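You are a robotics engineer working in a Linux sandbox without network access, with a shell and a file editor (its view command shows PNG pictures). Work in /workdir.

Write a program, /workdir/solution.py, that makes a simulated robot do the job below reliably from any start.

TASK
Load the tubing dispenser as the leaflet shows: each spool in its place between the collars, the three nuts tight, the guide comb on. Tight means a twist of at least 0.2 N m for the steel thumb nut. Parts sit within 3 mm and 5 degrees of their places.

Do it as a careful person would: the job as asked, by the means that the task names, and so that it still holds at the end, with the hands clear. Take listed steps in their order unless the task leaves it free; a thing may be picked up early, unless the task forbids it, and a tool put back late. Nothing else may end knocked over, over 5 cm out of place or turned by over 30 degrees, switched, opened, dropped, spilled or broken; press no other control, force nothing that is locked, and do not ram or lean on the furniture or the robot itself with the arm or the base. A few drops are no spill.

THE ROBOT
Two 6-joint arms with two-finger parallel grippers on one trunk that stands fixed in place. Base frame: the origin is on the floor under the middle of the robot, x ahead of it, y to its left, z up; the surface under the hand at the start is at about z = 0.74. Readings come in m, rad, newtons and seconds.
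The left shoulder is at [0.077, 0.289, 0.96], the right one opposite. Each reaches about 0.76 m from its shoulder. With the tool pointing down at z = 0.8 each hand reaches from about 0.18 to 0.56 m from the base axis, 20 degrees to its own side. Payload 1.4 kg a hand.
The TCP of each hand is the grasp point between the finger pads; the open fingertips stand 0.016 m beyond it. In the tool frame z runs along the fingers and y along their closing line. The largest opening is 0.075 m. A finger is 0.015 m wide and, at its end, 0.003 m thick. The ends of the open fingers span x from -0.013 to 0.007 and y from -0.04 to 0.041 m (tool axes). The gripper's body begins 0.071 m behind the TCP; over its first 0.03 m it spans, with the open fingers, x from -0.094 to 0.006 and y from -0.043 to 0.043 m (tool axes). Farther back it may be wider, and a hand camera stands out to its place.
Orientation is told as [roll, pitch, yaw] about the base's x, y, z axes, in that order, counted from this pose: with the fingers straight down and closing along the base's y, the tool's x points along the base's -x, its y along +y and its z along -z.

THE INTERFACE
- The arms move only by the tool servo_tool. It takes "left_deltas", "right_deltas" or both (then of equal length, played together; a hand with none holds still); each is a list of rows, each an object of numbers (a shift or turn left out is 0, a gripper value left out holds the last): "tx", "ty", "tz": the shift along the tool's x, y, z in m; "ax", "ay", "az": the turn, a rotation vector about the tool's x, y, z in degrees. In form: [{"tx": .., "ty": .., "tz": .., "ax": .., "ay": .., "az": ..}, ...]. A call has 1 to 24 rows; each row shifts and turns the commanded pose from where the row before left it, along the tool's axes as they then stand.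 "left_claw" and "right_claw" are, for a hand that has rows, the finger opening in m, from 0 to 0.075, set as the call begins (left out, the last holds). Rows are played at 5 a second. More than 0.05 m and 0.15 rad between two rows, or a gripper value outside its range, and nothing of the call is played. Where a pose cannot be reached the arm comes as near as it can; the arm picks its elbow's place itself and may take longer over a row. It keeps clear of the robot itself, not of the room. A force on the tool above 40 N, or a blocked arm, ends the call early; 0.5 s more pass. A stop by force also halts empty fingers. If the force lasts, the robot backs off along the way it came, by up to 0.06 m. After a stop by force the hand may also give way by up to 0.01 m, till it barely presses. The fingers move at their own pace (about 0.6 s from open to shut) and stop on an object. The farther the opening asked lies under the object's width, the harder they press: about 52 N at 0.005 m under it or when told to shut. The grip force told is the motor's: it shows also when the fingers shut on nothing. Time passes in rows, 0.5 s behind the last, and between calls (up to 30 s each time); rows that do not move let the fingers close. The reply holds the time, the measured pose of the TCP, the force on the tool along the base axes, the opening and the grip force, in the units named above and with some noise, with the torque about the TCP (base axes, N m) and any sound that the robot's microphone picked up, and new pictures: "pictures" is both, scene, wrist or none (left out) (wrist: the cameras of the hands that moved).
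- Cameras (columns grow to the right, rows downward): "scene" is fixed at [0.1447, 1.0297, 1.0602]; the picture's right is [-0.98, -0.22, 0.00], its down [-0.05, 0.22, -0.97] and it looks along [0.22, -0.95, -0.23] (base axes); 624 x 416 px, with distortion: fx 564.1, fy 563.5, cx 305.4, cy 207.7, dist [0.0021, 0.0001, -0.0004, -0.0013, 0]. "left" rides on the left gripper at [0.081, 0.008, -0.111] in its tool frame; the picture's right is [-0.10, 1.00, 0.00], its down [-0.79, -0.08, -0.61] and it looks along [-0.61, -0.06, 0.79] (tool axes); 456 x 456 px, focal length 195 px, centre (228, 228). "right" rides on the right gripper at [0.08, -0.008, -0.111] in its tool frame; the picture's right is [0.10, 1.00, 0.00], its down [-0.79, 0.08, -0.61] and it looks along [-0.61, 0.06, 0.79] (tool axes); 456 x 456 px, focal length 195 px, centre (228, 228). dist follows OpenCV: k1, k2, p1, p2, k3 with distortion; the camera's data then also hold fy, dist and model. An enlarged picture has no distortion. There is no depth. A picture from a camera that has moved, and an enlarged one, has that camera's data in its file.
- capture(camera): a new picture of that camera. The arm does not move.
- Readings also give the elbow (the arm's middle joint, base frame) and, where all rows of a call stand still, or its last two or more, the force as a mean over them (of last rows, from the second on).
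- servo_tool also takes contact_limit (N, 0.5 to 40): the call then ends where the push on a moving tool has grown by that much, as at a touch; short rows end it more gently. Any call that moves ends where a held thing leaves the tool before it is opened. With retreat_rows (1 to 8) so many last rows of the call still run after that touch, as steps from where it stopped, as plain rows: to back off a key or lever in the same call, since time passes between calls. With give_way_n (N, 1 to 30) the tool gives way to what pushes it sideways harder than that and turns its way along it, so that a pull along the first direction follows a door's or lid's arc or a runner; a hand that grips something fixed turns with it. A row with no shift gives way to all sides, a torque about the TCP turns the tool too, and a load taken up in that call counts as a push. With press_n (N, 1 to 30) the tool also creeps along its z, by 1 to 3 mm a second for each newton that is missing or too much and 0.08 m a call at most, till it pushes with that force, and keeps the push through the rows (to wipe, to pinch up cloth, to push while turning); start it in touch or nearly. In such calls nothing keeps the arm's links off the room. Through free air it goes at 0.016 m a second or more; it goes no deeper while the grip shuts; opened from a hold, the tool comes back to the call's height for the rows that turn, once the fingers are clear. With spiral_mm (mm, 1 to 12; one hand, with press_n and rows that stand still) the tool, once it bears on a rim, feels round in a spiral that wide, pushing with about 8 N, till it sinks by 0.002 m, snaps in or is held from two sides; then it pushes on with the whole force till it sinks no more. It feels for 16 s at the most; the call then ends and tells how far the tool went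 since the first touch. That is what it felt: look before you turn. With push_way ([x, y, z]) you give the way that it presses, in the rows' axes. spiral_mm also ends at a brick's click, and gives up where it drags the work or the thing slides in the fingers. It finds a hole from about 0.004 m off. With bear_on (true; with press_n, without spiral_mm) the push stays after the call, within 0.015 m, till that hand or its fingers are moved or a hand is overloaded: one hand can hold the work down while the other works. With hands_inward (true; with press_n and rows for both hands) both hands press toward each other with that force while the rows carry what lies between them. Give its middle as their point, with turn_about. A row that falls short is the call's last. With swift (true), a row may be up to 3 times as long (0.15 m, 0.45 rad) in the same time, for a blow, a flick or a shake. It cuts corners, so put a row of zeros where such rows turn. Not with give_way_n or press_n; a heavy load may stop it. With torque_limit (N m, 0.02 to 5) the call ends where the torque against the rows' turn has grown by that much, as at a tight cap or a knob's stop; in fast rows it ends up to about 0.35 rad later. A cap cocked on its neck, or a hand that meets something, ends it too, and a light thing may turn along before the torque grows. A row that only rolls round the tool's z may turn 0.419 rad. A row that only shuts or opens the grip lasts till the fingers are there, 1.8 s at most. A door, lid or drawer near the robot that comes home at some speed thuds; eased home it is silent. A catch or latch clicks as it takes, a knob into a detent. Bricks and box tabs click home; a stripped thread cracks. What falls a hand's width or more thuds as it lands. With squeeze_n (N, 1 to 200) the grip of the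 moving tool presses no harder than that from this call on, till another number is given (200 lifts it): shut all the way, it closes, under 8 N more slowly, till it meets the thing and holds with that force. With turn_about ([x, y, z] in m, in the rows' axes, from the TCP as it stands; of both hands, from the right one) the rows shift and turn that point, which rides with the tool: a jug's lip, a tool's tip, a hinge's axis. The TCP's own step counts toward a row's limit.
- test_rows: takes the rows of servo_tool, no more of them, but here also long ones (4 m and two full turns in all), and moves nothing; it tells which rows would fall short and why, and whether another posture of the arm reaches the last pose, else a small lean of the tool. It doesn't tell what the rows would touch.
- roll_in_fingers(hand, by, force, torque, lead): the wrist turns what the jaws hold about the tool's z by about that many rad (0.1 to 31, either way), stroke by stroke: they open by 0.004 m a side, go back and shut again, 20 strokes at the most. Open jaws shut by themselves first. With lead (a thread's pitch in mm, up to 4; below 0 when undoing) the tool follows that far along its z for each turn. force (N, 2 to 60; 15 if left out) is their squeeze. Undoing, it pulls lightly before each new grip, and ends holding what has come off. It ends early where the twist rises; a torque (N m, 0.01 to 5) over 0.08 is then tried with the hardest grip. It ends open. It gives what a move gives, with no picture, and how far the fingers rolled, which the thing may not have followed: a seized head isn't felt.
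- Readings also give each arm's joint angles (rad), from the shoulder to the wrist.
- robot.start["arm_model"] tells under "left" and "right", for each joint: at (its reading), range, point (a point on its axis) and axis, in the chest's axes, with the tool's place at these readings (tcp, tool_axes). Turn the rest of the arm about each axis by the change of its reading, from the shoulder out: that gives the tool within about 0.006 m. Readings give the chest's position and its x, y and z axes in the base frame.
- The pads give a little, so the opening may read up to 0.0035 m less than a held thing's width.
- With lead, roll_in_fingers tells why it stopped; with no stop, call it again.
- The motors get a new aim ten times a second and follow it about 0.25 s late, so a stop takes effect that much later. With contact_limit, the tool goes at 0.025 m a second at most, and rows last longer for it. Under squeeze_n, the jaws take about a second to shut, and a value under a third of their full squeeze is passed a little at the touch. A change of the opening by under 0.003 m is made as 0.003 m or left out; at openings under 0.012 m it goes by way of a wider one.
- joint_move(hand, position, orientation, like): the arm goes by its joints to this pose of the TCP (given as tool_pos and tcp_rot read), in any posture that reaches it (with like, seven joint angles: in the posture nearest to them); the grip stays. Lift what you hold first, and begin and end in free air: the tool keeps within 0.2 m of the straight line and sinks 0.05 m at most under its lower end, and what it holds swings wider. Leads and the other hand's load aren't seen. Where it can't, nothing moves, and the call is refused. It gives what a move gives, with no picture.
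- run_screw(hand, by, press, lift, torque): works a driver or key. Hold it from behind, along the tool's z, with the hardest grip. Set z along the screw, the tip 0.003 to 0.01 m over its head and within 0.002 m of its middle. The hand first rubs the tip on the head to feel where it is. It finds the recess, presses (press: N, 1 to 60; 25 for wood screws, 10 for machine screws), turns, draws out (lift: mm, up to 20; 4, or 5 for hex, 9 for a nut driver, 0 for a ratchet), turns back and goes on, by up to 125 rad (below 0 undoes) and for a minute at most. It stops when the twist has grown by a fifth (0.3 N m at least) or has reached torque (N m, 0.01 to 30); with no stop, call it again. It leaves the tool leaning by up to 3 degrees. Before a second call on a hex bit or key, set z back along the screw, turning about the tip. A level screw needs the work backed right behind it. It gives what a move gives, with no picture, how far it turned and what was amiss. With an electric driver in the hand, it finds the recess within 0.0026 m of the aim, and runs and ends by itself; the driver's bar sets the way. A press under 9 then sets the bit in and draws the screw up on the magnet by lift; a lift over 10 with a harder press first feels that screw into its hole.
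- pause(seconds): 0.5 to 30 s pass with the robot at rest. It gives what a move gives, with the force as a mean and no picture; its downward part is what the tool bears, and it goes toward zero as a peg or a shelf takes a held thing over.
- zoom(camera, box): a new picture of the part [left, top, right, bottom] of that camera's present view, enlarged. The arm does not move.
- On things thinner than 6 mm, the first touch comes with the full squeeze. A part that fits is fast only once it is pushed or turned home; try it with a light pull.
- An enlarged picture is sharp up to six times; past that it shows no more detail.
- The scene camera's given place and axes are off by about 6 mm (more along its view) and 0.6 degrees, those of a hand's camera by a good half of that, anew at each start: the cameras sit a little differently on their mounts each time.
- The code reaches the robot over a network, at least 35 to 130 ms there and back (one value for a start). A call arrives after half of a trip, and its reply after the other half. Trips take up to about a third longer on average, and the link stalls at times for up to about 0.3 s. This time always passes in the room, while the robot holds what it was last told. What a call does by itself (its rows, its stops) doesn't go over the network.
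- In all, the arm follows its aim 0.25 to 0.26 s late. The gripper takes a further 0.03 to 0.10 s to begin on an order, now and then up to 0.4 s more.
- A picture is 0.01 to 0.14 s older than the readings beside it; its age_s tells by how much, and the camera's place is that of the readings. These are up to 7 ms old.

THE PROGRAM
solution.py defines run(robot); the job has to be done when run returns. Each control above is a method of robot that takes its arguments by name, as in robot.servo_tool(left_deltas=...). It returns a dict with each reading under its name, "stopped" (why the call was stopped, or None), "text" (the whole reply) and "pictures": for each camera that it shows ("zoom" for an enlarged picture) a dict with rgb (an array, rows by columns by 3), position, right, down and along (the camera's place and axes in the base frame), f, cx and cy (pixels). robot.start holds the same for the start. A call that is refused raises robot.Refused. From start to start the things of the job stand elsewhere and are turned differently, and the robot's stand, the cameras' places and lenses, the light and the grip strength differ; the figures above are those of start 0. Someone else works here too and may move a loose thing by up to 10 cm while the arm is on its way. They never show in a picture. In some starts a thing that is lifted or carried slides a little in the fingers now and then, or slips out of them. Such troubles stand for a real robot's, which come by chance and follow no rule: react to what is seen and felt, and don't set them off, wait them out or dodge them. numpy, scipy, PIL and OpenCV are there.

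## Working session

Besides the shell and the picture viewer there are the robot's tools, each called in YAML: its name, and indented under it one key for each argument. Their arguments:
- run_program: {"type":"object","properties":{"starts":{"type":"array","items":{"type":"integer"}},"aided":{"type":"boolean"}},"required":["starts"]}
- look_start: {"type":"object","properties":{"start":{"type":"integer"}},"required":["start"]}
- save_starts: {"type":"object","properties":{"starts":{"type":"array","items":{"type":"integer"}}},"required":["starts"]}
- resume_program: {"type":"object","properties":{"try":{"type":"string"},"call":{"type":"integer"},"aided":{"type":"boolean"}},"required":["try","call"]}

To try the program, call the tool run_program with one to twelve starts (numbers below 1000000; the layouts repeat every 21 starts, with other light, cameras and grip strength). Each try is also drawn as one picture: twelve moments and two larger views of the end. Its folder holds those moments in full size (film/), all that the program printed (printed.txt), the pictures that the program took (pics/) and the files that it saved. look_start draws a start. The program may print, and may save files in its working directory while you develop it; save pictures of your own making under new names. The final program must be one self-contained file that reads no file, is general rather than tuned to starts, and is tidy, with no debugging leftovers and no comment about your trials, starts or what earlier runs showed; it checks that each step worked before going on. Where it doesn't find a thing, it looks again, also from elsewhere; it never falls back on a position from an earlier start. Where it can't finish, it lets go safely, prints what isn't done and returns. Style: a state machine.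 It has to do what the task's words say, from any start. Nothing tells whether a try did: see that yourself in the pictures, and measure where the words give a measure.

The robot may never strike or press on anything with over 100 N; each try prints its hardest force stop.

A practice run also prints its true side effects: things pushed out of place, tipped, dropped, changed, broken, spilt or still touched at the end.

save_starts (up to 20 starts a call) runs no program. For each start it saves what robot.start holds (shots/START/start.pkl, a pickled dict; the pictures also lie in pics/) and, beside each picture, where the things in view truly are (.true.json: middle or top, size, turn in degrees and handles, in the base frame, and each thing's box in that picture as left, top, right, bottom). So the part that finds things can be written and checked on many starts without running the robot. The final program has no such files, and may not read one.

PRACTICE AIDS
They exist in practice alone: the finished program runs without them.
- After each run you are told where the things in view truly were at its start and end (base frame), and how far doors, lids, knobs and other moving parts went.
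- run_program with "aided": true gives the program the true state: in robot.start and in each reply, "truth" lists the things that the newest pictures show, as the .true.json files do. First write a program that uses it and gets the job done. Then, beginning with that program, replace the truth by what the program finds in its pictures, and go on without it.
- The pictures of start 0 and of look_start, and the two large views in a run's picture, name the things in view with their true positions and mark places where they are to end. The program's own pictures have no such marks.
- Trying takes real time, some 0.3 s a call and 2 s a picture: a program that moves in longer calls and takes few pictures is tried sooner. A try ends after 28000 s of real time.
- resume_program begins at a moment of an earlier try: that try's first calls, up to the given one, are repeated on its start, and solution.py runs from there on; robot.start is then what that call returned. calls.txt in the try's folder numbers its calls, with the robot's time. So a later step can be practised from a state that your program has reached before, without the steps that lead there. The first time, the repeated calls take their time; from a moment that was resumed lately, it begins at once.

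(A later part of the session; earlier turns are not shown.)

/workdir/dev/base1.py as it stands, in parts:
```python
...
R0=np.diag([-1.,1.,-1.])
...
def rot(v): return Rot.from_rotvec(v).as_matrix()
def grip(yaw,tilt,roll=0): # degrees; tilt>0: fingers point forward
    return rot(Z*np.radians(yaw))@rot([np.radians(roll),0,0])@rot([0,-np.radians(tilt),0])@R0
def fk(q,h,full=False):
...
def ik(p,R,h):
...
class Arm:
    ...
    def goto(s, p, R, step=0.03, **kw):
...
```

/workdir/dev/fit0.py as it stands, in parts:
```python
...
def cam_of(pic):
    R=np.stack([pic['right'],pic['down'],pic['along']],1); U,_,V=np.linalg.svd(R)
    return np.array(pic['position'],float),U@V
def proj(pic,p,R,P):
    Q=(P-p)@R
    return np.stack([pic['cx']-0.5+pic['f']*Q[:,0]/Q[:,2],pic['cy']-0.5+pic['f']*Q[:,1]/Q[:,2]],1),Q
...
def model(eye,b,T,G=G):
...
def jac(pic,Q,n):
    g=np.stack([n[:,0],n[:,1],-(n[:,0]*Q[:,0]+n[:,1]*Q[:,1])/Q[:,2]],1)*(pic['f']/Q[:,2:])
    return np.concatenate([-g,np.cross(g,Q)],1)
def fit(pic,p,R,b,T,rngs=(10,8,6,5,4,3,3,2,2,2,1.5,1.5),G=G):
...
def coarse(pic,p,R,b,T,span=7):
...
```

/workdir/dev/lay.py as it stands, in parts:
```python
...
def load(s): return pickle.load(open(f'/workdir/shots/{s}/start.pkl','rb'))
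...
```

View /workdir/tmp/m.png

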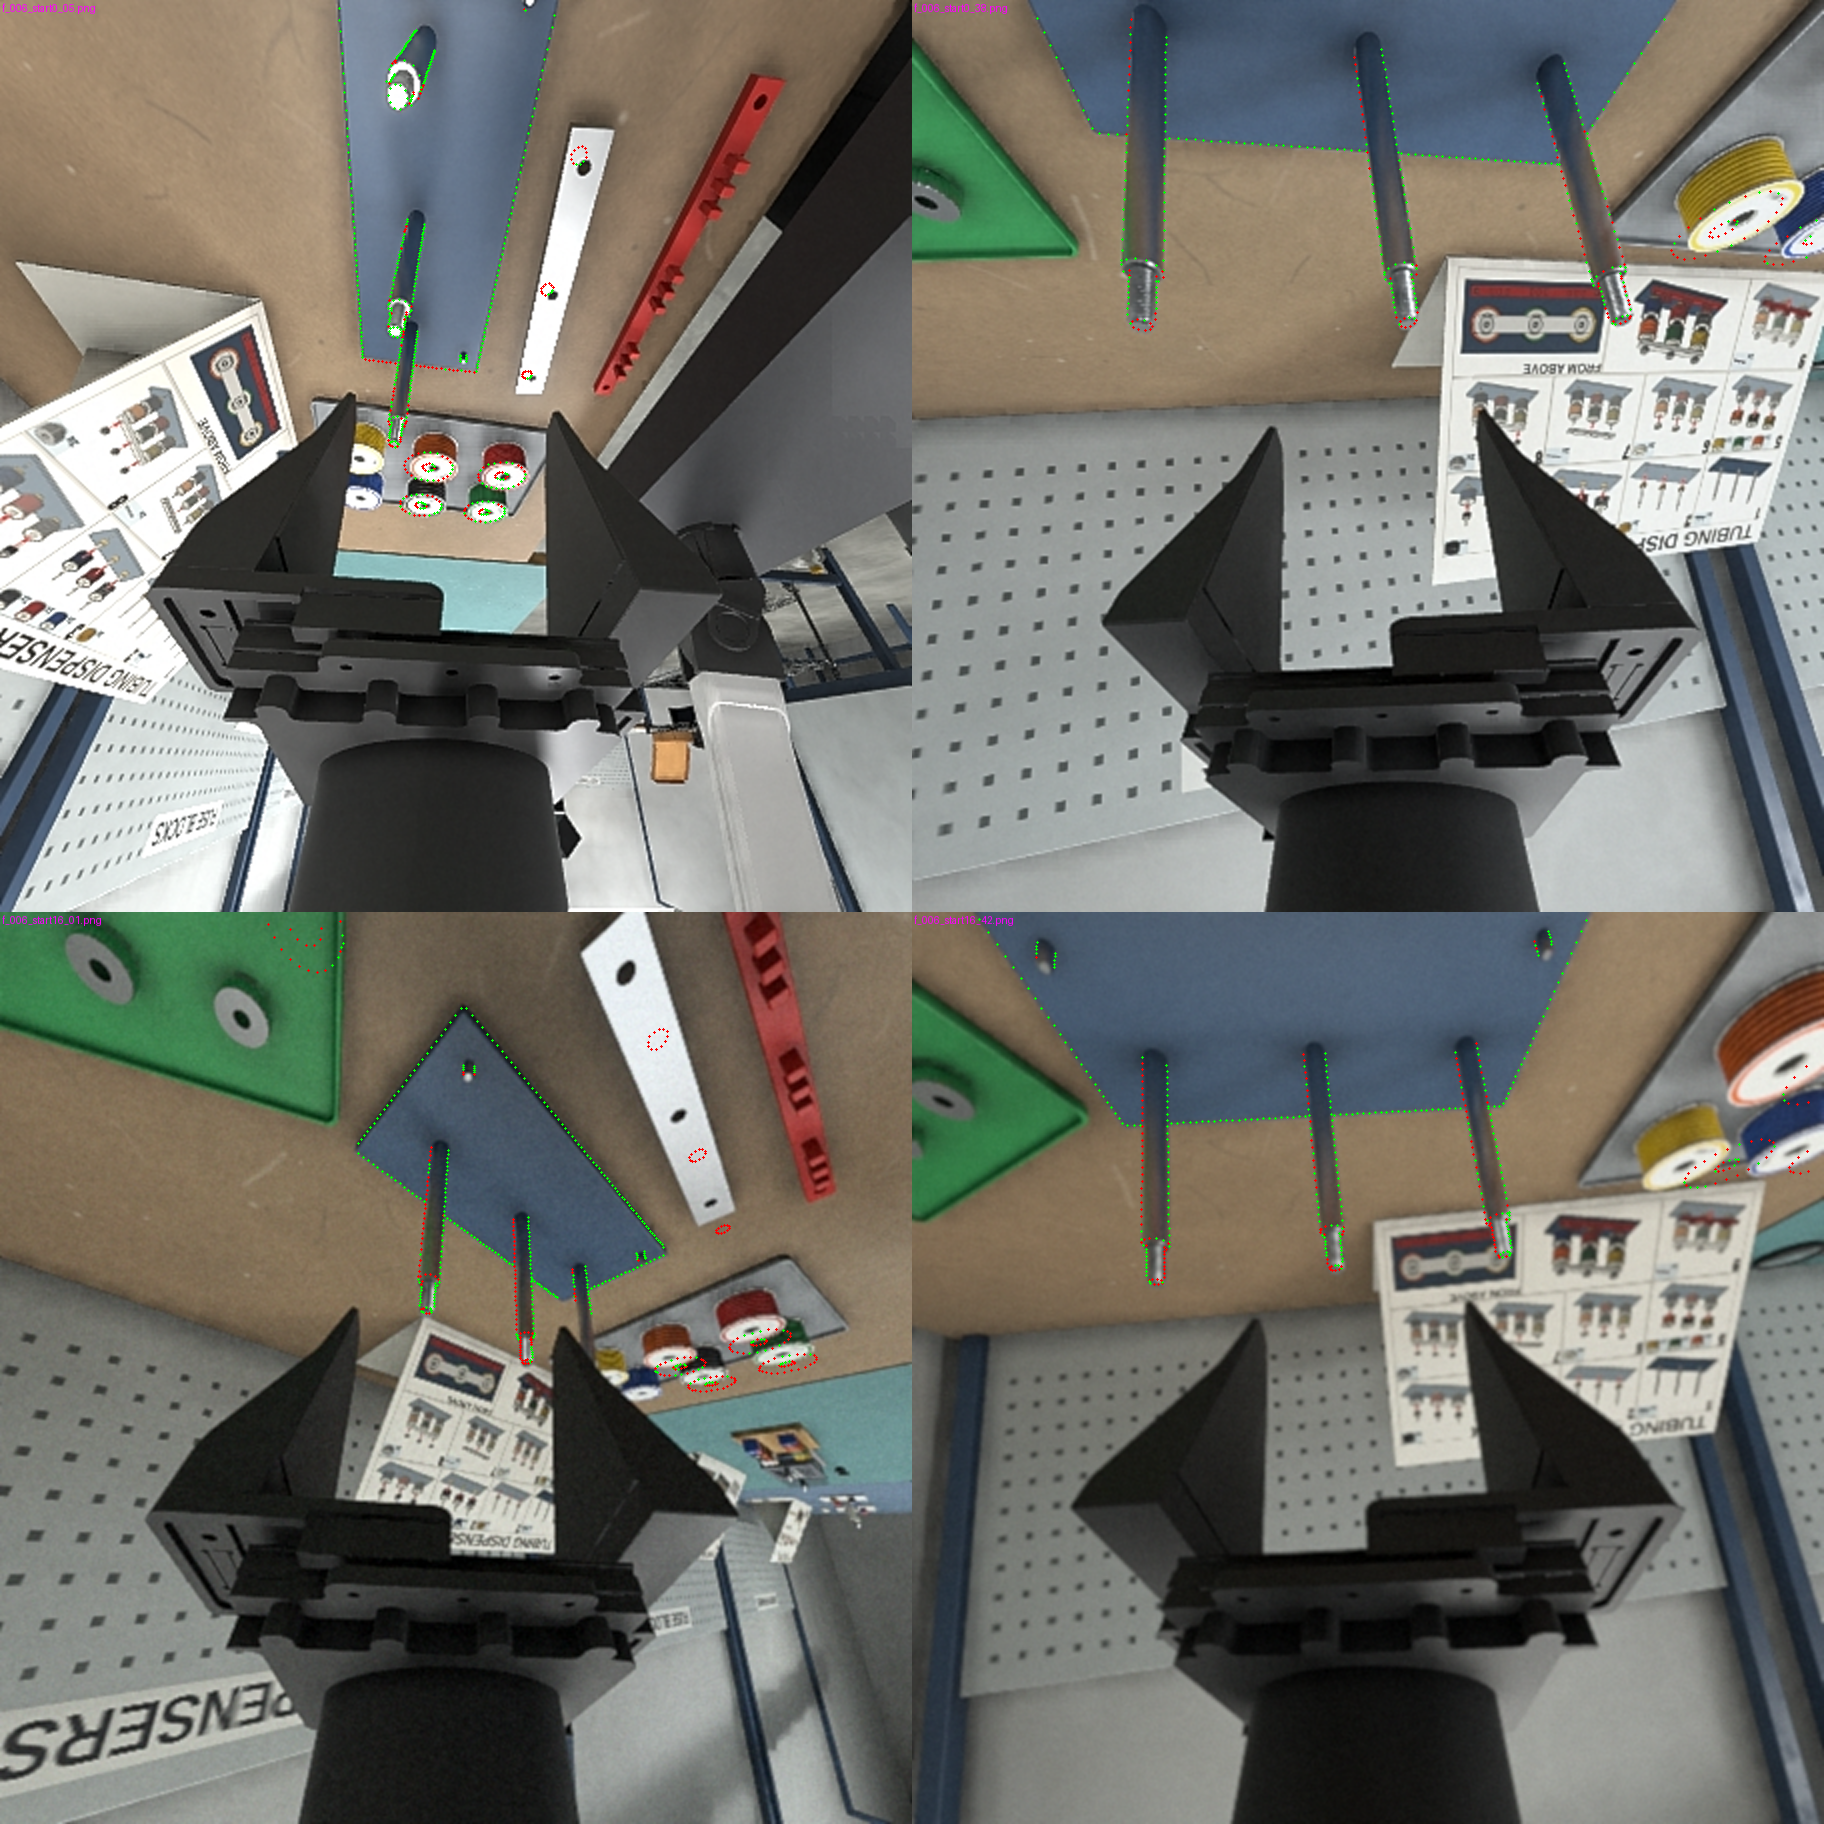

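```bash
cd /workdir; cat > dev/ba0.py <<'EOF'
import sys; sys.path.insert(0,'/workdir/dev')
from fit0 import *
import fit0
np.set_printoptions(precision=4,suppress=True,linewidth=200)
# fixed sample counts so that finite differences work
def seg(a,b,step=0.004):
    a,b=np.array(a,float),np.array(b,float); L=np.linalg.norm(b-a); n=60 if L>0.2 else 28 if L>0.09 else 8 if L>0.014 else 4; t=(np.arange(n)+0.5)/n
    return a+np.outer(t,b-a),np.tile((b-a)/L,(n,1))
fit0.seg=seg
runs={'006_start0':np.array([0.382,0.078]),'006_start16':np.array([0.589,0.012])}
Ds={r:pickle.load(open(f'tmp/{r}_fit.pkl','rb')) for r in runs}
G=dict(fit0.G); G['rr']=0.0058
keys=[k for k in G if k not in('pinh',)]
for it in range(6):
    n=len(keys)+4; H=np.zeros((n,n)); g=np.zeros(n); sc=[]
    for ri,(run,b) in enumerate(runs.items()):
        D=Ds[run]
        for i,L in enumerate(D['log']):
            pic=L['pic']
            if it in(0,2):
                p,R=cam_of(pic)
                c=[fit(pic,p,Rc,b,D['truth'],G=G) for Rc in coarse(pic,p,R,b,D['truth'])[:2]]+[fit(pic,*L['fit'][:2],b,D['truth'],G=G)]
                L['fit']=max(c,key=lambda f:f[2]['score'])
            else: L['fit']=fit(pic,*L['fit'][:2],b,D['truth'],rngs=(4,3,2.5,2.5),G=G)
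            L['fit']=fit(pic,*L['fit'][:2],b,D['truth'],rngs=(3,),G=G)
            p,R,I=L['fit']; sc.append(I['score'])
            if I['score']<0.42: continue
            def res(G,b):
                P=model(p,b,D['truth'],G)[0][I['ok']]; uv,Q=proj(pic,p,R,P); return ((I['m']-uv)*I['nrm']).sum(1),Q
            r,Q=res(G,b); J=np.zeros((len(r),n))
            for j,k in enumerate(keys): J[:,j]=(r-res({**G,k:G[k]+1e-5},b)[0])/1e-5
            for j in range(2): J[:,len(keys)+2*ri+j]=(r-res(G,b+1e-5*np.eye(2)[j])[0])/1e-5
            Jc=jac(pic,Q,I['nrm']); w=I['w']/(1+(r/1.0)**2)
            A=np.linalg.inv(Jc.T@(Jc*w[:,None])+1e-3*np.eye(6)); B=J.T@(Jc*w[:,None])
            H+=J.T@(J*w[:,None])-B@A@B.T; g+=J.T@(w*r)-B@A@(Jc.T@(w*r))
    x=np.linalg.solve(H+np.eye(n)*1e4,g)*1.4
    for j,k in enumerate(keys): G[k]+=x[j]
    for ri,run in enumerate(runs): runs[run]=runs[run]+x[len(keys)+2*ri:][:2]
    print(it,np.mean(sc),{k:round(float(v),4) for k,v in G.items()},runs,flush=True)
for r in runs: Ds[r]['base']=runs[r]; pickle.dump(Ds[r],open(f'tmp/{r}_fit.pkl','wb'))
EOF
time python3 dev/ba0.py
```

```text
0 0.5203263199873428 {'pitch': 0.0877, 'zt': 0.7512, 'th': 0.0042, 'hl': 0.1288, 'front': 0.0649, 'back': 0.0454, 'sh': 0.1142, 'tip': 0.1342, 'rr': 0.0056, 'rt': 0.0035, 'pinx': 0.0496, 'piny': 0.1092, 'pinh': 0.012} {'006_start0': array([0.3829, 0.0765]), '006_start16': array([0.5891, 0.016 ])}
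1 0.5540167959462601 {'pitch': 0.0877, 'zt': 0.7511, 'th': 0.0032, 'hl': 0.1291, 'front': 0.0651, 'back': 0.0456, 'sh': 0.1149, 'tip': 0.1349, 'rr': 0.0056, 'rt': 0.0033, 'pinx': 0.0495, 'piny': 0.1096, 'pinh': 0.012} {'006_start0': array([0.3843, 0.0753]), '006_start16': array([0.5894, 0.0185])}
2 0.5780641284173402 {'pitch': 0.0879, 'zt': 0.7509, 'th': 0.0029, 'hl': 0.1296, 'front': 0.0655, 'back': 0.0456, 'sh': 0.1154, 'tip': 0.1355, 'rr': 0.0056, 'rt': 0.0032, 'pinx': 0.0498, 'piny': 0.11, 'pinh': 0.012} {'006_start0': array([0.3864, 0.0737]), '006_start16': array([0.5898, 0.0196])}
3 0.597971769346362 {'pitch': 0.0882, 'zt': 0.7505, 'th': 0.0026, 'hl': 0.1301, 'front': 0.0657, 'back': 0.0458, 'sh': 0.116, 'tip': 0.1362, 'rr': 0.0056, 'rt': 0.0031, 'pinx': 0.0499, 'piny': 0.1103, 'pinh': 0.012} {'006_start0': array([0.3885, 0.0715]), '006_start16': array([0.59, 0.02])}
4 0.6334079015340602 {'pitch': 0.0882, 'zt': 0.7505, 'th': 0.0029, 'hl': 0.1302, 'front': 0.0657, 'back': 0.0458, 'sh': 0.1161, 'tip': 0.1363, 'rr': 0.0056, 'rt': 0.003, 'pinx': 0.05, 'piny': 0.1103, 'pinh': 0.012} {'006_start0': array([0.3898, 0.0703]), '006_start16': array([0.5901, 0.0202])}
5 0.6434739250164841 {'pitch': 0.0882, 'zt': 0.7506, 'th': 0.003, 'hl': 0.1301, 'front': 0.0657, 'back': 0.0457, 'sh': 0.1161, 'tip': 0.1363, 'rr': 0.0056, 'rt': 0.0029, 'pinx': 0.05, 'piny': 0.1103, 'pinh': 0.012} {'006_start0': array([0.39  , 0.0701]), '006_start16': array([0.5901, 0.0202])}
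real	3m2.305s
user	2m51.161s
sys	0m7.582s
```

```bash
cd /workdir; cat > dev/err0.py <<'EOF'
import sys; sys.path.insert(0,'/workdir/dev')
from fit0 import *
from scipy.optimize import least_squares
np.set_printoptions(precision=2,suppress=True,linewidth=220)
def pose(r,h): return np.array(r[h+'_tool_pos']),Rot.from_euler('xyz',r[h+'_tcp_rot']).as_matrix()@R0
def torque(q,h):
    p,R,pts,ax=fk(q,h,True)
    B,S,E,J,W,_=pts
    ms=[((S+E)/2,1.4,1),((E+J)/2,1.0,2),((J+W)/2,0.45,3),(W+R[:,2]*0.02,0.4,4),(W+R[:,2]*0.075,0.6,5)]
    return np.array([sum(m*9.81*np.cross(c-pts[j],-Z)@ax[j] for c,m,k in ms if k>=j) for j in range(6)])
for run in ('006_start0','006_start16'):
  D=pickle.load(open(f'tmp/{run}_fit.pkl','rb'))
  for h in ('right','left'):
    Ls=[L for L in D['log'] if L['h']==h]
    S=[]; qp=None
    for L in Ls:
        q=ik(*pose(L['r'],h),h)[0]; qc=ik(*L['cmd'],h)[0]
        sg=np.sign(qc-qp) if qp is not None else 0*q; qp=qc
        p,R=cam_of(L['pic']); tp,tR=pose(L['r'],h)
        if L['fit'][2]['score']>0.45: S.append((q,torque(q,h),sg,tR.T@(p-tp),tR.T@R,L['fit']))
    mp=np.mean([s[3] for s in S],0); mR=Rot.from_matrix([s[4] for s in S]).mean().as_matrix()
    print(run,h,len(S),'mount',mp*1000,'spread',np.std([s[3] for s in S],0)*1000)
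    for name,use in (('offsets',0),('+sag',1),('+backlash',2),('+gain',3)):
        def resid(x,raw=False):
            out=[]
            for q,tau,sg,_,_,(p,R,I) in S:
                qq=q+x[:6]+(use>=1)*x[12:18]*tau+(use>=2)*x[18:24]*sg+(use>=3)*x[24:30]*(q-S[0][0])
                tp,tR=fk(qq,h); cp=tp+tR@(mp+x[6:9]); cR=tR@mR@rot(x[9:12])
                e=np.r_[R.T@(cp-p),Rot.from_matrix(R.T@cR).as_rotvec()]
                if raw:
                    t=mR.T@(-mp); out.append(np.r_[1000*R@(e[:3]+np.cross(e[3:],t)),np.degrees(R@e[3:])])
                else:
                    C=np.linalg.inv(I['H'])*1.0+np.diag([0.0003]*3+[0.001]*3)**2
                    out.append(np.linalg.cholesky(np.linalg.inv(C)).T@e)
            if raw: return np.array(out)
            return np.r_[np.concatenate(out),x[:6]/0.05,x[6:9]/0.003,x[9:12]/0.006,x[12:18]/0.02,x[18:24]/0.02,x[24:30]/0.05]
        o=least_squares(resid,np.zeros(30),loss='soft_l1',f_scale=2); e=resid(o.x,True); x=o.x
        print('  ',name,'median abs',np.median(np.abs(e),0),'off',np.degrees(x[:6]),'mount',1000*x[6:9],np.degrees(x[9:12]))
        if use: print('        sag deg/Nm',np.degrees(x[12:18]),'backlash',np.degrees(x[18:24]),'gain %',100*x[24:30])
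EOF
time python3 dev/err0.py
```

```text
006_start0 right 36 mount [  80.92   -7.62 -109.98] spread [0.3  0.21 0.24]
   offsets median abs [1.32 2.24 1.18 0.15 0.21 0.18] off [-0.76  2.11 -2.66  4.03  2.14  1.11] mount [-1.24  2.55 -2.7 ] [-0.02  0.27  0.13]
   +sag median abs [1.27 1.95 0.47 0.25 0.2  0.16] off [-0.74  2.97 -5.63  3.94  2.13  1.15] mount [-0.69  2.08 -2.33] [0.04 0.28 0.16]
        sag deg/Nm [ 0.   -0.09  0.54  0.28 -0.26  0.  ] backlash [0. 0. 0. 0. 0. 0.] gain % [0. 0. 0. 0. 0. 0.]
   +backlash median abs [1.01 1.66 0.49 0.27 0.19 0.07] off [-0.77  2.97 -5.44  3.7   2.17  1.09] mount [-1.21  1.72 -3.65] [0.13 0.31 0.19]
        sag deg/Nm [-0.   -0.09  0.56 -0.05 -0.46  0.  ] backlash [-0.16 -0.    0.03 -0.04 -0.08 -0.11] gain % [0. 0. 0. 0. 0. 0.]
   +gain median abs [0.61 1.11 0.46 0.19 0.19 0.25] off [-0.94  3.67 -4.9   2.65  3.02  0.88] mount [-1.67  1.4  -6.9 ] [0.36 0.43 0.27]
        sag deg/Nm [-0.   -0.15  0.53  0.39  1.85  0.  ] backlash [-0.14 -0.03  0.01 -0.06 -0.09 -0.05] gain % [-1.57  0.9   0.29  1.21  2.42 -0.68]
006_start0 left 35 mount [  80.1     8.15 -110.34] spread [0.31 0.39 0.22]
   offsets median abs [0.99 1.9  0.72 0.15 0.12 0.12] off [ 0.48  1.02 -0.63  0.86  1.99  0.27] mount [ 2.79 -3.64  0.3 ] [-0.27 -0.24 -0.07]
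   +sag median abs [1.02 1.67 0.71 0.17 0.16 0.11] off [ 0.53  0.63 -1.84  0.97  2.06  0.32] mount [ 3.06 -3.47  1.55] [-0.23 -0.28 -0.09]
        sag deg/Nm [-0.    0.04  0.21  0.3  -0.06  0.  ] backlash [0. 0. 0. 0. 0. 0.] gain % [0. 0. 0. 0. 0. 0.]
   +backlash median abs [0.65 0.87 0.58 0.18 0.16 0.13] off [ 0.49  0.75 -2.03  1.18  2.04  0.33] mount [ 2.98 -3.36  1.65] [-0.42 -0.27 -0.09]
        sag deg/Nm [ 0.    0.03  0.22  0.17  0.37 -0.  ] backlash [-0.18 -0.01  0.   -0.04 -0.16 -0.06] gain % [0. 0. 0. 0. 0. 0.]
   +gain median abs [0.34 0.49 0.56 0.17 0.21 0.21] off [ 0.49 -4.14 -0.91  1.53  2.08  0.43] mount [ 3.95 -2.36  2.64] [-0.41 -0.33 -0.16]
        sag deg/Nm [ 0.    0.58 -0.09  0.01  0.22 -0.  ] backlash [-0.12 -0.02  0.02 -0.02 -0.11 -0.02] gain % [-1.09 -7.2   0.01 -0.83 -0.42 -0.36]
006_start16 right 36 mount [  81.06   -7.69 -110.21] spread [0.29 0.22 0.23]
   offsets median abs [1.07 2.12 0.97 0.09 0.17 0.11] off [-0.55  1.81 -1.43  2.2  -0.01 -0.43] mount [-6.05  1.31 -4.13] [-0.1  -0.08 -0.11]
   +sag median abs [0.96 1.67 0.47 0.13 0.2  0.11] off [-0.51  2.05 -5.87  2.52  0.01 -0.4 ] mount [-5.03  0.87 -0.84] [-0.09 -0.09 -0.1 ]
        sag deg/Nm [ 0.   -0.05  0.78  0.12  0.32  0.  ] backlash [0. 0. 0. 0. 0. 0.] gain % [0. 0. 0. 0. 0. 0.]
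   +backlash median abs [0.52 1.06 0.45 0.1  0.16 0.05] off [-0.57  2.25 -5.35  2.51 -0.01 -0.44] mount [-5.46  1.05 -3.14] [-0.17 -0.08 -0.1 ]
        sag deg/Nm [-0.   -0.04  0.68 -0.1   0.68  0.  ] backlash [-0.17 -0.04  0.04  0.01 -0.1  -0.09] gain % [0. 0. 0. 0. 0. 0.]
   +gain median abs [0.48 0.67 0.48 0.1  0.15 0.11] off [-0.61 -0.22 -3.72  1.69  0.04 -0.37] mount [-4.26  0.86 -4.82] [ 0.21  0.01 -0.03]
        sag deg/Nm [0.   0.19 0.3  0.49 0.48 0.  ] backlash [-0.15 -0.01  0.06  0.   -0.07 -0.07] gain % [-1.09 -2.2   0.58  0.88  0.45 -0.87]
006_start16 left 30 mount [  80.26    8.08 -110.38] spread [0.28 0.35 0.19]
   offsets median abs [1.83 2.99 1.54 0.1  0.12 0.12] off [-0.67  3.63 -4.01  4.15 -0.06 -1.73] mount [-10.33   1.41  -6.97] [ 0.04 -0.28 -0.24]
   +sag median abs [1.76 2.91 1.17 0.1  0.14 0.11] off [-0.61  5.32 -8.03  4.56 -0.01 -1.69] mount [-10.36   1.95  -7.64] [ 0.15 -0.29 -0.28]
        sag deg/Nm [-0.   -0.15  0.76 -0.91 -0.66  0.  ] backlash [0. 0. 0. 0. 0. 0.] gain % [0. 0. 0. 0. 0. 0.]
   +backlash median abs [1.53 1.29 0.96 0.08 0.14 0.07] off [-0.68  5.16 -8.31  4.93  0.01 -1.73] mount [-10.56   2.56  -7.59] [-0.06 -0.29 -0.3 ]
        sag deg/Nm [ 0.   -0.13  0.78 -1.06 -0.04 -0.  ] backlash [-0.18 -0.06 -0.02 -0.04 -0.1  -0.04] gain % [0. 0. 0. 0. 0. 0.]
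   +gain median abs [1.   0.5  0.87 0.12 0.17 0.23] off [-0.86 -1.47 -7.17  4.57  0.08 -1.79] mount [-8.09  1.5  -8.62] [ 0.37 -0.46 -0.37]
        sag deg/Nm [-0.    0.51  0.32 -0.24  0.52 -0.  ] backlash [-0.15 -0.03 -0.01  0.02 -0.12 -0.11] gain % [-2.76 -3.81  2.42  0.64  1.35 -0.79]
real	0m42.822s
user	0m42.200s
sys	0m0.209s
```

```bash
cd /workdir; cat > dev/err1.py <<'EOF'
import sys; sys.path.insert(0,'/workdir/dev')
from fit0 import *
np.set_printoptions(precision=2,suppress=True,linewidth=220)
def pose(r,h): return np.array(r[h+'_tool_pos']),Rot.from_euler('xyz',r[h+'_tcp_rot']).as_matrix()@R0
from scipy.optimize import least_squares
def torque(q,h):
    p,R,pts,ax=fk(q,h,True)
    B,S,E,J,W,_=pts
    ms=[((S+E)/2,1.4,1),((E+J)/2,1.0,2),((J+W)/2,0.45,3),(W+R[:,2]*0.02,0.4,4),(W+R[:,2]*0.075,0.6,5)]
    return np.array([sum(m*9.81*np.cross(c-pts[j],-Z)@ax[j] for c,m,k in ms if k>=j) for j in range(6)])
blocks=dict(off=(6,0.05),mt=(3,0.003),mr=(3,0.006),sag=(6,0.01),bl=(6,0.005),gain=(6,0.03),tr=(3,0.02),ln=(3,0.005),br=(2,0.02),tt=(3,0.02))
for run in ('006_start0','006_start16'):
  D=pickle.load(open(f'tmp/{run}_fit.pkl','rb'))
  for h in ('right','left'):
    Ls=[L for L in D['log'] if L['h']==h]
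    M=[(pose(L['r'],h)[1].T@(cam_of(L['pic'])[0]-pose(L['r'],h)[0]),pose(L['r'],h)[1].T@cam_of(L['pic'])[1]) for L in Ls]
    mp=np.mean([m[0] for m in M],0); mR=Rot.from_matrix([m[1] for m in M]).mean().as_matrix()
    S=[]; qp=None
    for L in Ls:
        p,R=cam_of(L['pic']); tR=R@mR.T; tp=p-tR@mp
        q=ik(tp,tR,h)[0]; qc=ik(*L['cmd'],h)[0]
        sg=np.clip((q-qp)/0.003,-1,1) if qp is not None else 0*q; qp=q
        if L['fit'][2]['score']>0.45:
            C=np.linalg.inv(L['fit'][2]['H'])*0.3+np.diag([0.0003]*3+[0.001]*3)**2
            S.append((q,torque(q,h),sg,np.linalg.cholesky(np.linalg.inv(C)).T,L['fit']))
    print(run,h,len(S),mp,np.round(mR,4).tolist())
    for use in ('off mt mr bl tr','off mt mr bl tr sag','off mt mr bl tr sag ln','off mt mr bl tr sag br','off mt mr bl tr sag gain'):
        use=use.split()
        def un(x):
            o={};i=0
            for k,(n,s) in blocks.items():
                if k in use: o[k]=x[i:i+n]*s; i+=n
                else: o[k]=np.zeros(n)
            return o
        def resid(x,raw=False):
            o=un(x); out=[]
            for q,tau,sg,Wt,(p,R,I) in S:
                qq=q+o['off']+o['sag']*tau+o['bl']*sg+o['gain']*(q-S[0][0])
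                tp,tR,pts,ax=fk(qq,h,True)
                for j in range(3): d=pts[j+2]-pts[j+1]; tp=tp+o['ln'][j]*d/np.linalg.norm(d)
                Rb=rot([*o['br'],0]); tp=pts[0]+Rb@(tp-pts[0]); tR=Rb@tR
                cp=tp+tR@(mp+o['mt'])+o['tr']; cR=tR@mR@rot(o['mr'])
                e=np.r_[R.T@(cp-p),Rot.from_matrix(R.T@cR).as_rotvec()]
                if raw:
                    t=mR.T@(-mp); out.append(np.r_[1000*R@(e[:3]+np.cross(e[3:],t)),np.degrees(R@e[3:])])
                else: out.append(Wt@e)
            if raw: return np.array(out)
            return np.r_[np.concatenate(out),x]
        r=least_squares(resid,np.zeros(sum(blocks[k][0] for k in use)),loss='soft_l1',f_scale=2); e=resid(r.x,True); o=un(r.x)
        print('  cost %.0f'%r.cost,'mad',np.median(np.abs(e),0),' '.join('%s %s'%(k,o[k]*(1000 if k in('mt','tr','ln','tt') else 100 if k=='gain' else 57.3)) for k in use))
EOF
time python3 dev/err1.py
```

```text
006_start0 right 36 [ 0.08 -0.01 -0.11] [[0.0964, -0.7869, -0.6095], [0.9953, 0.0762, 0.059], [-0.0, -0.6124, 0.7906]]
  cost 386 mad [0.29 0.44 0.71 0.13 0.16 0.09] off [0.4  0.23 0.   3.54 2.16 2.17] mt [ 0.55  1.93 -4.58] mr [-0.19 -0.12 -0.12] bl [-0.15 -0.03 -0.02 -0.06 -0.09 -0.05] tr [14.88  0.43 -1.5 ]
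  cost 263 mad [0.35 0.23 0.37 0.08 0.13 0.08] off [ 0.32 -0.87 -0.52  3.55  2.18  2.09] mt [ 0.47  1.76 -3.37] mr [-0.25 -0.1  -0.11] bl [-0.15 -0.05 -0.02 -0.04 -0.08 -0.03] tr [15.13  1.68 -1.73] sag [0.   0.08 0.17 0.17 0.62 0.  ]
  cost 260 mad [0.38 0.21 0.36 0.08 0.11 0.08] off [ 0.33 -0.7  -0.52  3.62  2.19  2.09] mt [ 0.56  1.7  -3.14] mr [-0.25 -0.1  -0.1 ] bl [-0.15 -0.06 -0.02 -0.04 -0.08 -0.03] tr [15.23  1.84 -2.63] sag [0.   0.07 0.13 0.17 0.64 0.  ] ln [ 0.11 -0.43 -0.9 ]
  cost 201 mad [0.31 0.25 0.24 0.05 0.08 0.06] off [ 0.43 -0.17  0.34  3.34  1.78  2.29] mt [ 0.48  1.68 -3.35] mr [-0.23 -0.2  -0.17] bl [-0.15 -0.04 -0.   -0.02 -0.06 -0.05] tr [16.37  0.52 -1.2 ] sag [0.   0.04 0.04 0.21 0.74 0.  ] br [-0.01 -0.6 ]
  cost 256 mad [0.39 0.22 0.36 0.07 0.12 0.07] off [ 0.32 -0.78 -0.32  3.39  2.13  1.97] mt [ 0.59  1.71 -3.71] mr [-0.13 -0.09 -0.1 ] bl [-0.15 -0.05 -0.01 -0.03 -0.08  0.  ] tr [15.11  1.8  -1.62] sag [ 0.    0.06  0.15  0.13 -0.01 -0.  ] gain [ 0.05 -0.07 -0.23 -0.16 -0.15 -0.23]
006_start0 left 35 [ 0.08  0.01 -0.11] [[-0.0986, -0.787, -0.609], [0.9951, -0.0783, -0.06], [-0.0005, -0.612, 0.7909]]
  cost 569 mad [0.57 0.38 1.13 0.18 0.11 0.09] off [0.86 0.39 0.42 0.56 2.11 0.64] mt [ 4.16 -2.22  2.57] mr [-0.39 -0.21 -0.09] bl [-0.13 -0.01 -0.05 -0.05 -0.13 -0.11] tr [ 4.47 -1.12  3.7 ]
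  cost 444 mad [0.59 0.33 0.62 0.16 0.22 0.08] off [ 0.79 -0.84 -0.86  0.68  2.24  0.58] mt [ 5.32 -1.49  5.32] mr [-0.44 -0.33 -0.19] bl [-0.12 -0.04  0.01 -0.03 -0.13 -0.1 ] tr [ 4.75 -2.81  4.57] sag [ 0.    0.13  0.23  0.68  0.5  -0.  ]
  cost 421 mad [0.48 0.36 0.57 0.16 0.23 0.08] off [ 0.71  0.09 -1.31  0.79  2.21  0.51] mt [ 4.72 -1.72  3.94] mr [-0.38 -0.33 -0.17] bl [-0.12 -0.02  0.03 -0.02 -0.13 -0.1 ] tr [ 4.83 -3.19  3.23] sag [-0.    0.08  0.19  0.49  0.27 -0.  ] ln [-1.75 -2.   -1.6 ]
  cost 342 mad [0.5  0.29 0.44 0.07 0.17 0.05] off [ 0.67 -0.15  0.49  0.69  1.8   0.56] mt [ 4.3  -1.68  4.17] mr [-0.24 -0.32 -0.17] bl [-0.12 -0.03 -0.02 -0.04 -0.1  -0.08] tr [ 4.24 -2.07  2.07] sag [-0.    0.07 -0.04  0.67  0.62 -0.  ] br [ 0.23 -0.62]
  cost 415 mad [0.43 0.32 0.58 0.16 0.23 0.08] off [ 0.73 -4.22 -0.06  1.69  2.2   0.55] mt [ 4.47 -1.66  3.9 ] mr [-0.44 -0.35 -0.19] bl [-0.12 -0.01  0.03 -0.02 -0.13 -0.1 ] tr [ 4.78 -3.21 -1.54] sag [-0.    0.46 -0.02  0.06  0.   -0.  ] gain [ 0.05 -4.66 -0.65 -1.7  -0.41  0.11]
006_start16 right 36 [ 0.08 -0.01 -0.11] [[0.0982, -0.7869, -0.6092], [0.9952, 0.0778, 0.0601], [0.0001, -0.6122, 0.7907]]
  cost 328 mad [0.44 0.24 0.52 0.1  0.13 0.07] off [-0.1   0.4  -0.39  2.73  0.03 -0.05] mt [-1.23  1.25 -3.06] mr [-0.3  -0.26 -0.24] bl [-0.18 -0.02  0.01 -0.04 -0.12 -0.08] tr [ 9.59 -1.12 -2.95]
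  cost 269 mad [0.43 0.27 0.37 0.11 0.12 0.05] off [-0.13 -0.54 -1.04  2.57  0.16 -0.07] mt [-0.75  0.95 -0.74] mr [-0.48 -0.18 -0.17] bl [-0.17 -0.04  0.02  0.01 -0.08 -0.05] tr [ 9.65 -0.3  -1.54] sag [-0.    0.07  0.16  0.41  1.23 -0.  ]
  cost 264 mad [0.47 0.3  0.39 0.1  0.12 0.05] off [-0.18 -0.35 -0.85  2.76  0.15 -0.11] mt [-0.12  0.88  0.57] mr [-0.49 -0.16 -0.16] bl [-0.16 -0.04  0.01  0.   -0.08 -0.05] tr [ 9.14  0.12 -3.74] sag [-0.    0.06  0.08  0.37  1.31 -0.  ] ln [ 1.09  0.59 -2.88]
  cost 226 mad [0.29 0.19 0.34 0.05 0.09 0.05] off [ 0.07  0.22 -0.35  2.39  0.01  0.2 ] mt [-0.92  0.79 -0.36] mr [-0.39 -0.25 -0.21] bl [-0.17 -0.04  0.01  0.   -0.09 -0.04] tr [ 9.85 -2.42 -0.63] sag [ 0.    0.05  0.08  0.27  1.36 -0.  ] br [ 0.   -0.64]
  cost 257 mad [0.41 0.23 0.29 0.09 0.12 0.06] off [-0.1   0.96 -0.86  2.56  0.22 -0.07] mt [-0.48  0.91 -0.22] mr [-0.6  -0.18 -0.18] bl [-0.17 -0.05  0.03  0.01 -0.08 -0.05] tr [10.86  0.1  -1.22] sag [ 0.   -0.09  0.23  0.36 -0.08  0.  ] gain [ 0.27  1.25 -0.52 -0.29 -1.17  0.15]
006_start16 left 30 [ 0.08  0.01 -0.11] [[-0.0966, -0.7869, -0.6094], [0.9953, -0.0764, -0.0592], [0.0001, -0.6123, 0.7906]]
  cost 422 mad [0.56 0.4  0.82 0.08 0.11 0.06] off [ 0.09  0.24  0.47  3.46  0.12 -1.08] mt [-1.52  1.86  0.15] mr [-0.29 -0.02 -0.06] bl [-0.18 -0.04 -0.07 -0.05 -0.11 -0.05] tr [17.03  0.    3.98]
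  cost 399 mad [0.53 0.43 0.74 0.08 0.09 0.06] off [ 0.1  -1.2  -0.61  3.71  0.12 -1.07] mt [-1.86  1.78  0.2 ] mr [-0.31 -0.   -0.05] bl [-0.18 -0.05 -0.03 -0.04 -0.1  -0.04] tr [17.34  0.13  3.36] sag [ 0.    0.11  0.22 -0.31  0.36  0.  ]
  cost 348 mad [0.43 0.3  0.54 0.08 0.08 0.06] off [ 0.01  1.08 -0.61  3.58  0.09 -1.14] mt [-0.54  1.65  3.  ] mr [-0.28 -0.04 -0.07] bl [-0.16 -0.03 -0.01 -0.01 -0.1  -0.04] tr [17.39 -0.74  4.2 ] sag [-0.    0.05 -0.   -0.54  0.39 -0.  ] ln [ -0.44   0.3  -10.89]
  cost 382 mad [0.54 0.39 0.58 0.1  0.09 0.05] off [ 0.06 -2.    1.42  3.79 -0.14 -0.99] mt [-2.45  1.92 -0.64] mr [-0.33  0.03 -0.03] bl [-0.17 -0.06 -0.03 -0.03 -0.08 -0.03] tr [17.87 -0.1   1.1 ] sag [ 0.    0.15 -0.15 -0.14  0.38 -0.  ] br [0.32 0.11]
  cost 378 mad [0.62 0.43 0.73 0.09 0.1  0.07] off [ 0.19  0.63 -1.99  5.02  0.05 -0.98] mt [-1.62  1.6   1.98] mr [-0.75  0.09  0.03] bl [-0.18 -0.05 -0.04 -0.02 -0.09 -0.03] tr [20.08 -0.3   0.9 ] sag [ 0.   -0.1   0.51 -0.99  0.11  0.  ] gain [ 0.55  2.51 -0.21 -1.27 -1.18  0.64]
real	0m40.221s
user	0m40.135s
sys	0m0.138s
```

```bash
cd /workdir; cat dev/base1.py > solution.py; cat >> solution.py <<'EOF'
def run(robot):
    np.set_printoptions(precision=1,suppress=True,linewidth=200)
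    A={h:Arm(robot,h) for h in ('left','right')}
    A['left'].goto([0.3,0.42,0.98],grip(0,0))
    a=A['right']; h='right'
    log=[]
    def jm(q,tag,n=1):
        p,R=fk(q,h); p0,Ra=a.cmd
        rv=np.degrees(Rot.from_matrix(Ra.T@R).as_rotvec()); d=Ra.T@(p-p0)
        rows=[dict(tx=float(d[0]),ty=float(d[1]),tz=float(d[2]),ax=float(rv[0]),ay=float(rv[1]),az=float(rv[2]))]+[{}]*n
        r=robot.servo_tool(right_deltas=rows); a.cmd=(p,R)
        qm=ik(*pose(r,h),h)[0]
        log.append((tag,q.copy(),qm,r['right_force'],r['right_moment']))
        print(tag,1000*(q-qm),r['right_force'],r['right_moment'])
    for p,R in (([0.42,-0.15,0.93],grip(25,20)),([0.58,-0.08,0.93],grip(25,45))):
        a.goto(p,R)
        q=ik(*a.cmd,h)[0]; print('posture',q)
        for sg in (1,-1,1):
            for i in range(16):
                q=q+sg*np.array([0.002,0.005,-0.005,0.004,0.003,0.003]); jm(q,'step%d'%sg)
        for k in range(3):
          for sg in (-1,1):
            q=q+sg*np.array([0.02,0.07,-0.08,0.05,0.04,0.04]); jm(q,'big%d'%sg); jm(q,'  rest',5)
    pickle.dump(log,open('log.pkl','wb'))
EOF
```

```text
(no output)
```

run_program:
  starts: [16]

```text
start 16: the program ran to its end; ended at 132 s after 123 calls; force stops 0; side effects: none; picture: runs/007_start16/film.png
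truly, at the start (base frame, m): brass foot collar middle [0.437, -0.273, 0.75], turned -64.0 degrees; brass foot collar middle [0.464, -0.329, 0.75], turned -64.0 degrees; brass foot collar middle [0.491, -0.384, 0.75], turned -64.0 degrees; black tubing spool middle [0.577, 0.39, 0.762], turned -13.0 degrees; red tubing spool middle [0.5, 0.292, 0.762], turned -173.0 degrees; blue tubing spool middle [0.664, 0.4, 0.762], turned 27.0 degrees; black spacer middle [0.492, -0.246, 0.753], turned -64.0 degrees; black spacer middle [0.52, -0.301, 0.753], turned -64.0 degrees; black spacer middle [0.547, -0.357, 0.753], turned -64.0 degrees; yellow tubing spool middle [0.675, 0.313, 0.762], turned -93.0 degrees; green tubing spool middle [0.49, 0.38, 0.762], turned -53.0 degrees; orange tubing spool middle [0.587, 0.303, 0.762], turned -133.0 degrees; white brake collar middle [0.548, -0.219, 0.75], turned -64.0 degrees; white brake collar middle [0.575, -0.274, 0.75], turned -64.0 degrees; white brake collar middle [0.602, -0.33, 0.75], turned -64.0 degrees; top bar middle [0.47, 0.024, 0.746], turned -96.0 degrees
truly, at the end (base frame, m): brass foot collar middle [0.437, -0.273, 0.75], turned -64.0 degrees; brass foot collar middle [0.464, -0.329, 0.75], turned -64.0 degrees; brass foot collar middle [0.491, -0.384, 0.75], turned -64.0 degrees; black tubing spool middle [0.577, 0.39, 0.762], turned -13.0 degrees; red tubing spool middle [0.5, 0.292, 0.762], turned -173.0 degrees; blue tubing spool middle [0.664, 0.4, 0.762], turned 27.0 degrees; black spacer middle [0.492, -0.246, 0.753], turned -64.0 degrees; black spacer middle [0.52, -0.301, 0.753], turned -64.0 degrees; black spacer middle [0.547, -0.357, 0.753], turned -64.0 degrees; yellow tubing spool middle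 [0.675, 0.313, 0.762], turned -93.0 degrees; green tubing spool middle [0.49, 0.38, 0.762], turned -53.0 degrees; orange tubing spool middle [0.587, 0.303, 0.762], turned -133.0 degrees; white brake collar middle [0.548, -0.219, 0.75], turned -64.0 degrees; white brake collar middle [0.575, -0.274, 0.75], turned -64.0 degrees; white brake collar middle [0.602, -0.33, 0.75], turned -64.0 degrees; top bar middle [0.47, 0.024, 0.746], turned -96.0 degrees
  -5.8] [1.8, 0.8, -0.6] [0.02, -0.05, -0.03]
step-1 [ -4.1 -25.1  19.8 -17.8  -8.9  -8. ] [2.0, 1.1, -0.3] [0.02, 0.01, -0.04]
step-1 [ -4.2 -22.7  15.8 -17.2  -8.6  -9.7] [2.4, 1.4, 0.0] [-0.03, 0.04, -0.03]
step-1 [ -3.4 -28.   21.7 -21.8 -10.1 -12.1] [1.9, 1.7, 0.0] [-0.03, 0.01, 0.01]
step1 [ -1.3 -22.9  16.5 -17.7  -6.9  -8.9] [1.6, 1.9, -0.5] [0.01, 0.03, -0.03]
step1 [  0.4 -16.7   8.4  -9.9  -4.2  -6.2] [1.9, 1.1, -0.2] [0.01, 0.02, -0.08]
step1 [  1.5 -11.7   2.3  -4.7  -1.8  -3.9] [1.3, 0.7, -0.4] [-0.02, 0.03, -0.02]
step1 [ 1.8 -6.4 -0.9 -5.9  2.4 -0.6] [-1.3, -0.6, -0.8] [-0.04, -0.02, -0.02]
step1 [ 3.8 -1.3 -5.6 -2.3  5.4  2.4] [-0.5, 0.6, -1.2] [-0.01, 0.03, 0.01]
step1 [  3.8   3.1 -10.1   1.8   5.6   2.4] [1.2, -0.6, -0.4] [0.0, 0.03, -0.01]
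step1 [  5.2   7.8 -10.2  -0.7   7.5   4.3] [-1.7, -1.6, -0.4] [0.0, -0.01, 0.01]
step1 [  4.9  11.6 -10.7   4.    6.6   4.2] [-2.5, -1.9, -0.8] [0.03, -0.02, 0.04]
step1 [ 7.  15.2 -9.   3.8 10.7  7.2] [-2.6, -1.5, -1.0] [-0.03, 0.01, 0.08]
step1 [  8.6  19.8 -13.7   7.9  13.4   9.9] [-2.1, -0.5, 0.1] [0.0, 0.01, 0.08]
step1 [  7.6  16.7 -10.4   4.7  12.3  10.8] [-2.4, -0.7, -0.3] [-0.02, 0.01, 0.06]
step1 [ 6.5 10.1  1.7 -1.8  6.4  6.4] [1.5, 0.5, 0.1] [-0.02, 0.0, 0.04]
step1 [ 6.6 15.3 -6.   4.7  8.1  8. ] [0.2, -0.2, 0.3] [-0.04, -0.01, 0.04]
step1 [ 5.5 15.9 -5.  -1.9  7.1  8.8] [-2.0, -1.6, 0.4] [-0.02, -0.03, 0.02]
step1 [  4.6  20.8 -11.    3.2   8.1   9.6] [-1.3, -0.4, -0.2] [0.0, -0.01, 0.08]
step1 [ 5.6 15.6 -8.7  1.1  8.4 11.8] [-1.8, -1.5, -0.3] [0.02, 0.01, 0.05]
big-1 [ -7.5 -29.9  23.1 -25.3  -7.   -7.4] [3.2, 2.0, 0.8] [-0.03, 0.01, -0.05]
  rest [ -7.7 -29.7  22.8 -25.1  -8.4  -9. ] [3.3, 1.6, 0.2] [0.0, 0.02, -0.02]
big1 [ 3.9 19.5 -2.2  3.6  3.1  1.8] [-0.3, -0.6, 0.1] [0.01, -0.01, 0.07]
  rest [ 3.7 17.4  1.1  0.4  3.   1.6] [-3.0, -0.7, -0.6] [0.01, -0.01, 0.01]
big-1 [ -7.5 -32.8  17.  -16.3  -6.3  -8.8] [1.4, 1.7, -0.8] [0.0, 0.02, -0.03]
  rest [ -7.2 -32.9  17.7 -16.8  -6.1  -8.6] [2.7, 1.9, 0.7] [0.0, 0.05, -0.07]
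big1 [ 6.  16.5 -3.8  3.3  7.3  4. ] [-2.5, -0.6, 0.1] [0.01, -0.01, 0.01]
  rest [ 5.5 16.6 -3.6  3.   7.   3.7] [-2.6, -2.4, 0.6] [0.02, -0.01, 0.01]
big-1 [ -7.5 -27.9  18.3 -16.4  -7.2 -11.2] [1.8, 1.0, 0.4] [0.0, 0.02, -0.04]
  rest [ -7.1 -27.9  18.7 -16.8  -6.9 -10.9] [2.1, 1.5, -0.5] [0.01, 0.01, -0.01]
big1 [ 2.9 21.7 -8.7 10.9  1.1  1.8] [-3.1, -2.1, -1.5] [0.05, -0.06, 0.02]
  rest [ 2.3 20.9 -7.6  9.6  2.1  2.8] [-2.7, -1.6, 0.5] [0.02, -0.05, 0.05]
```

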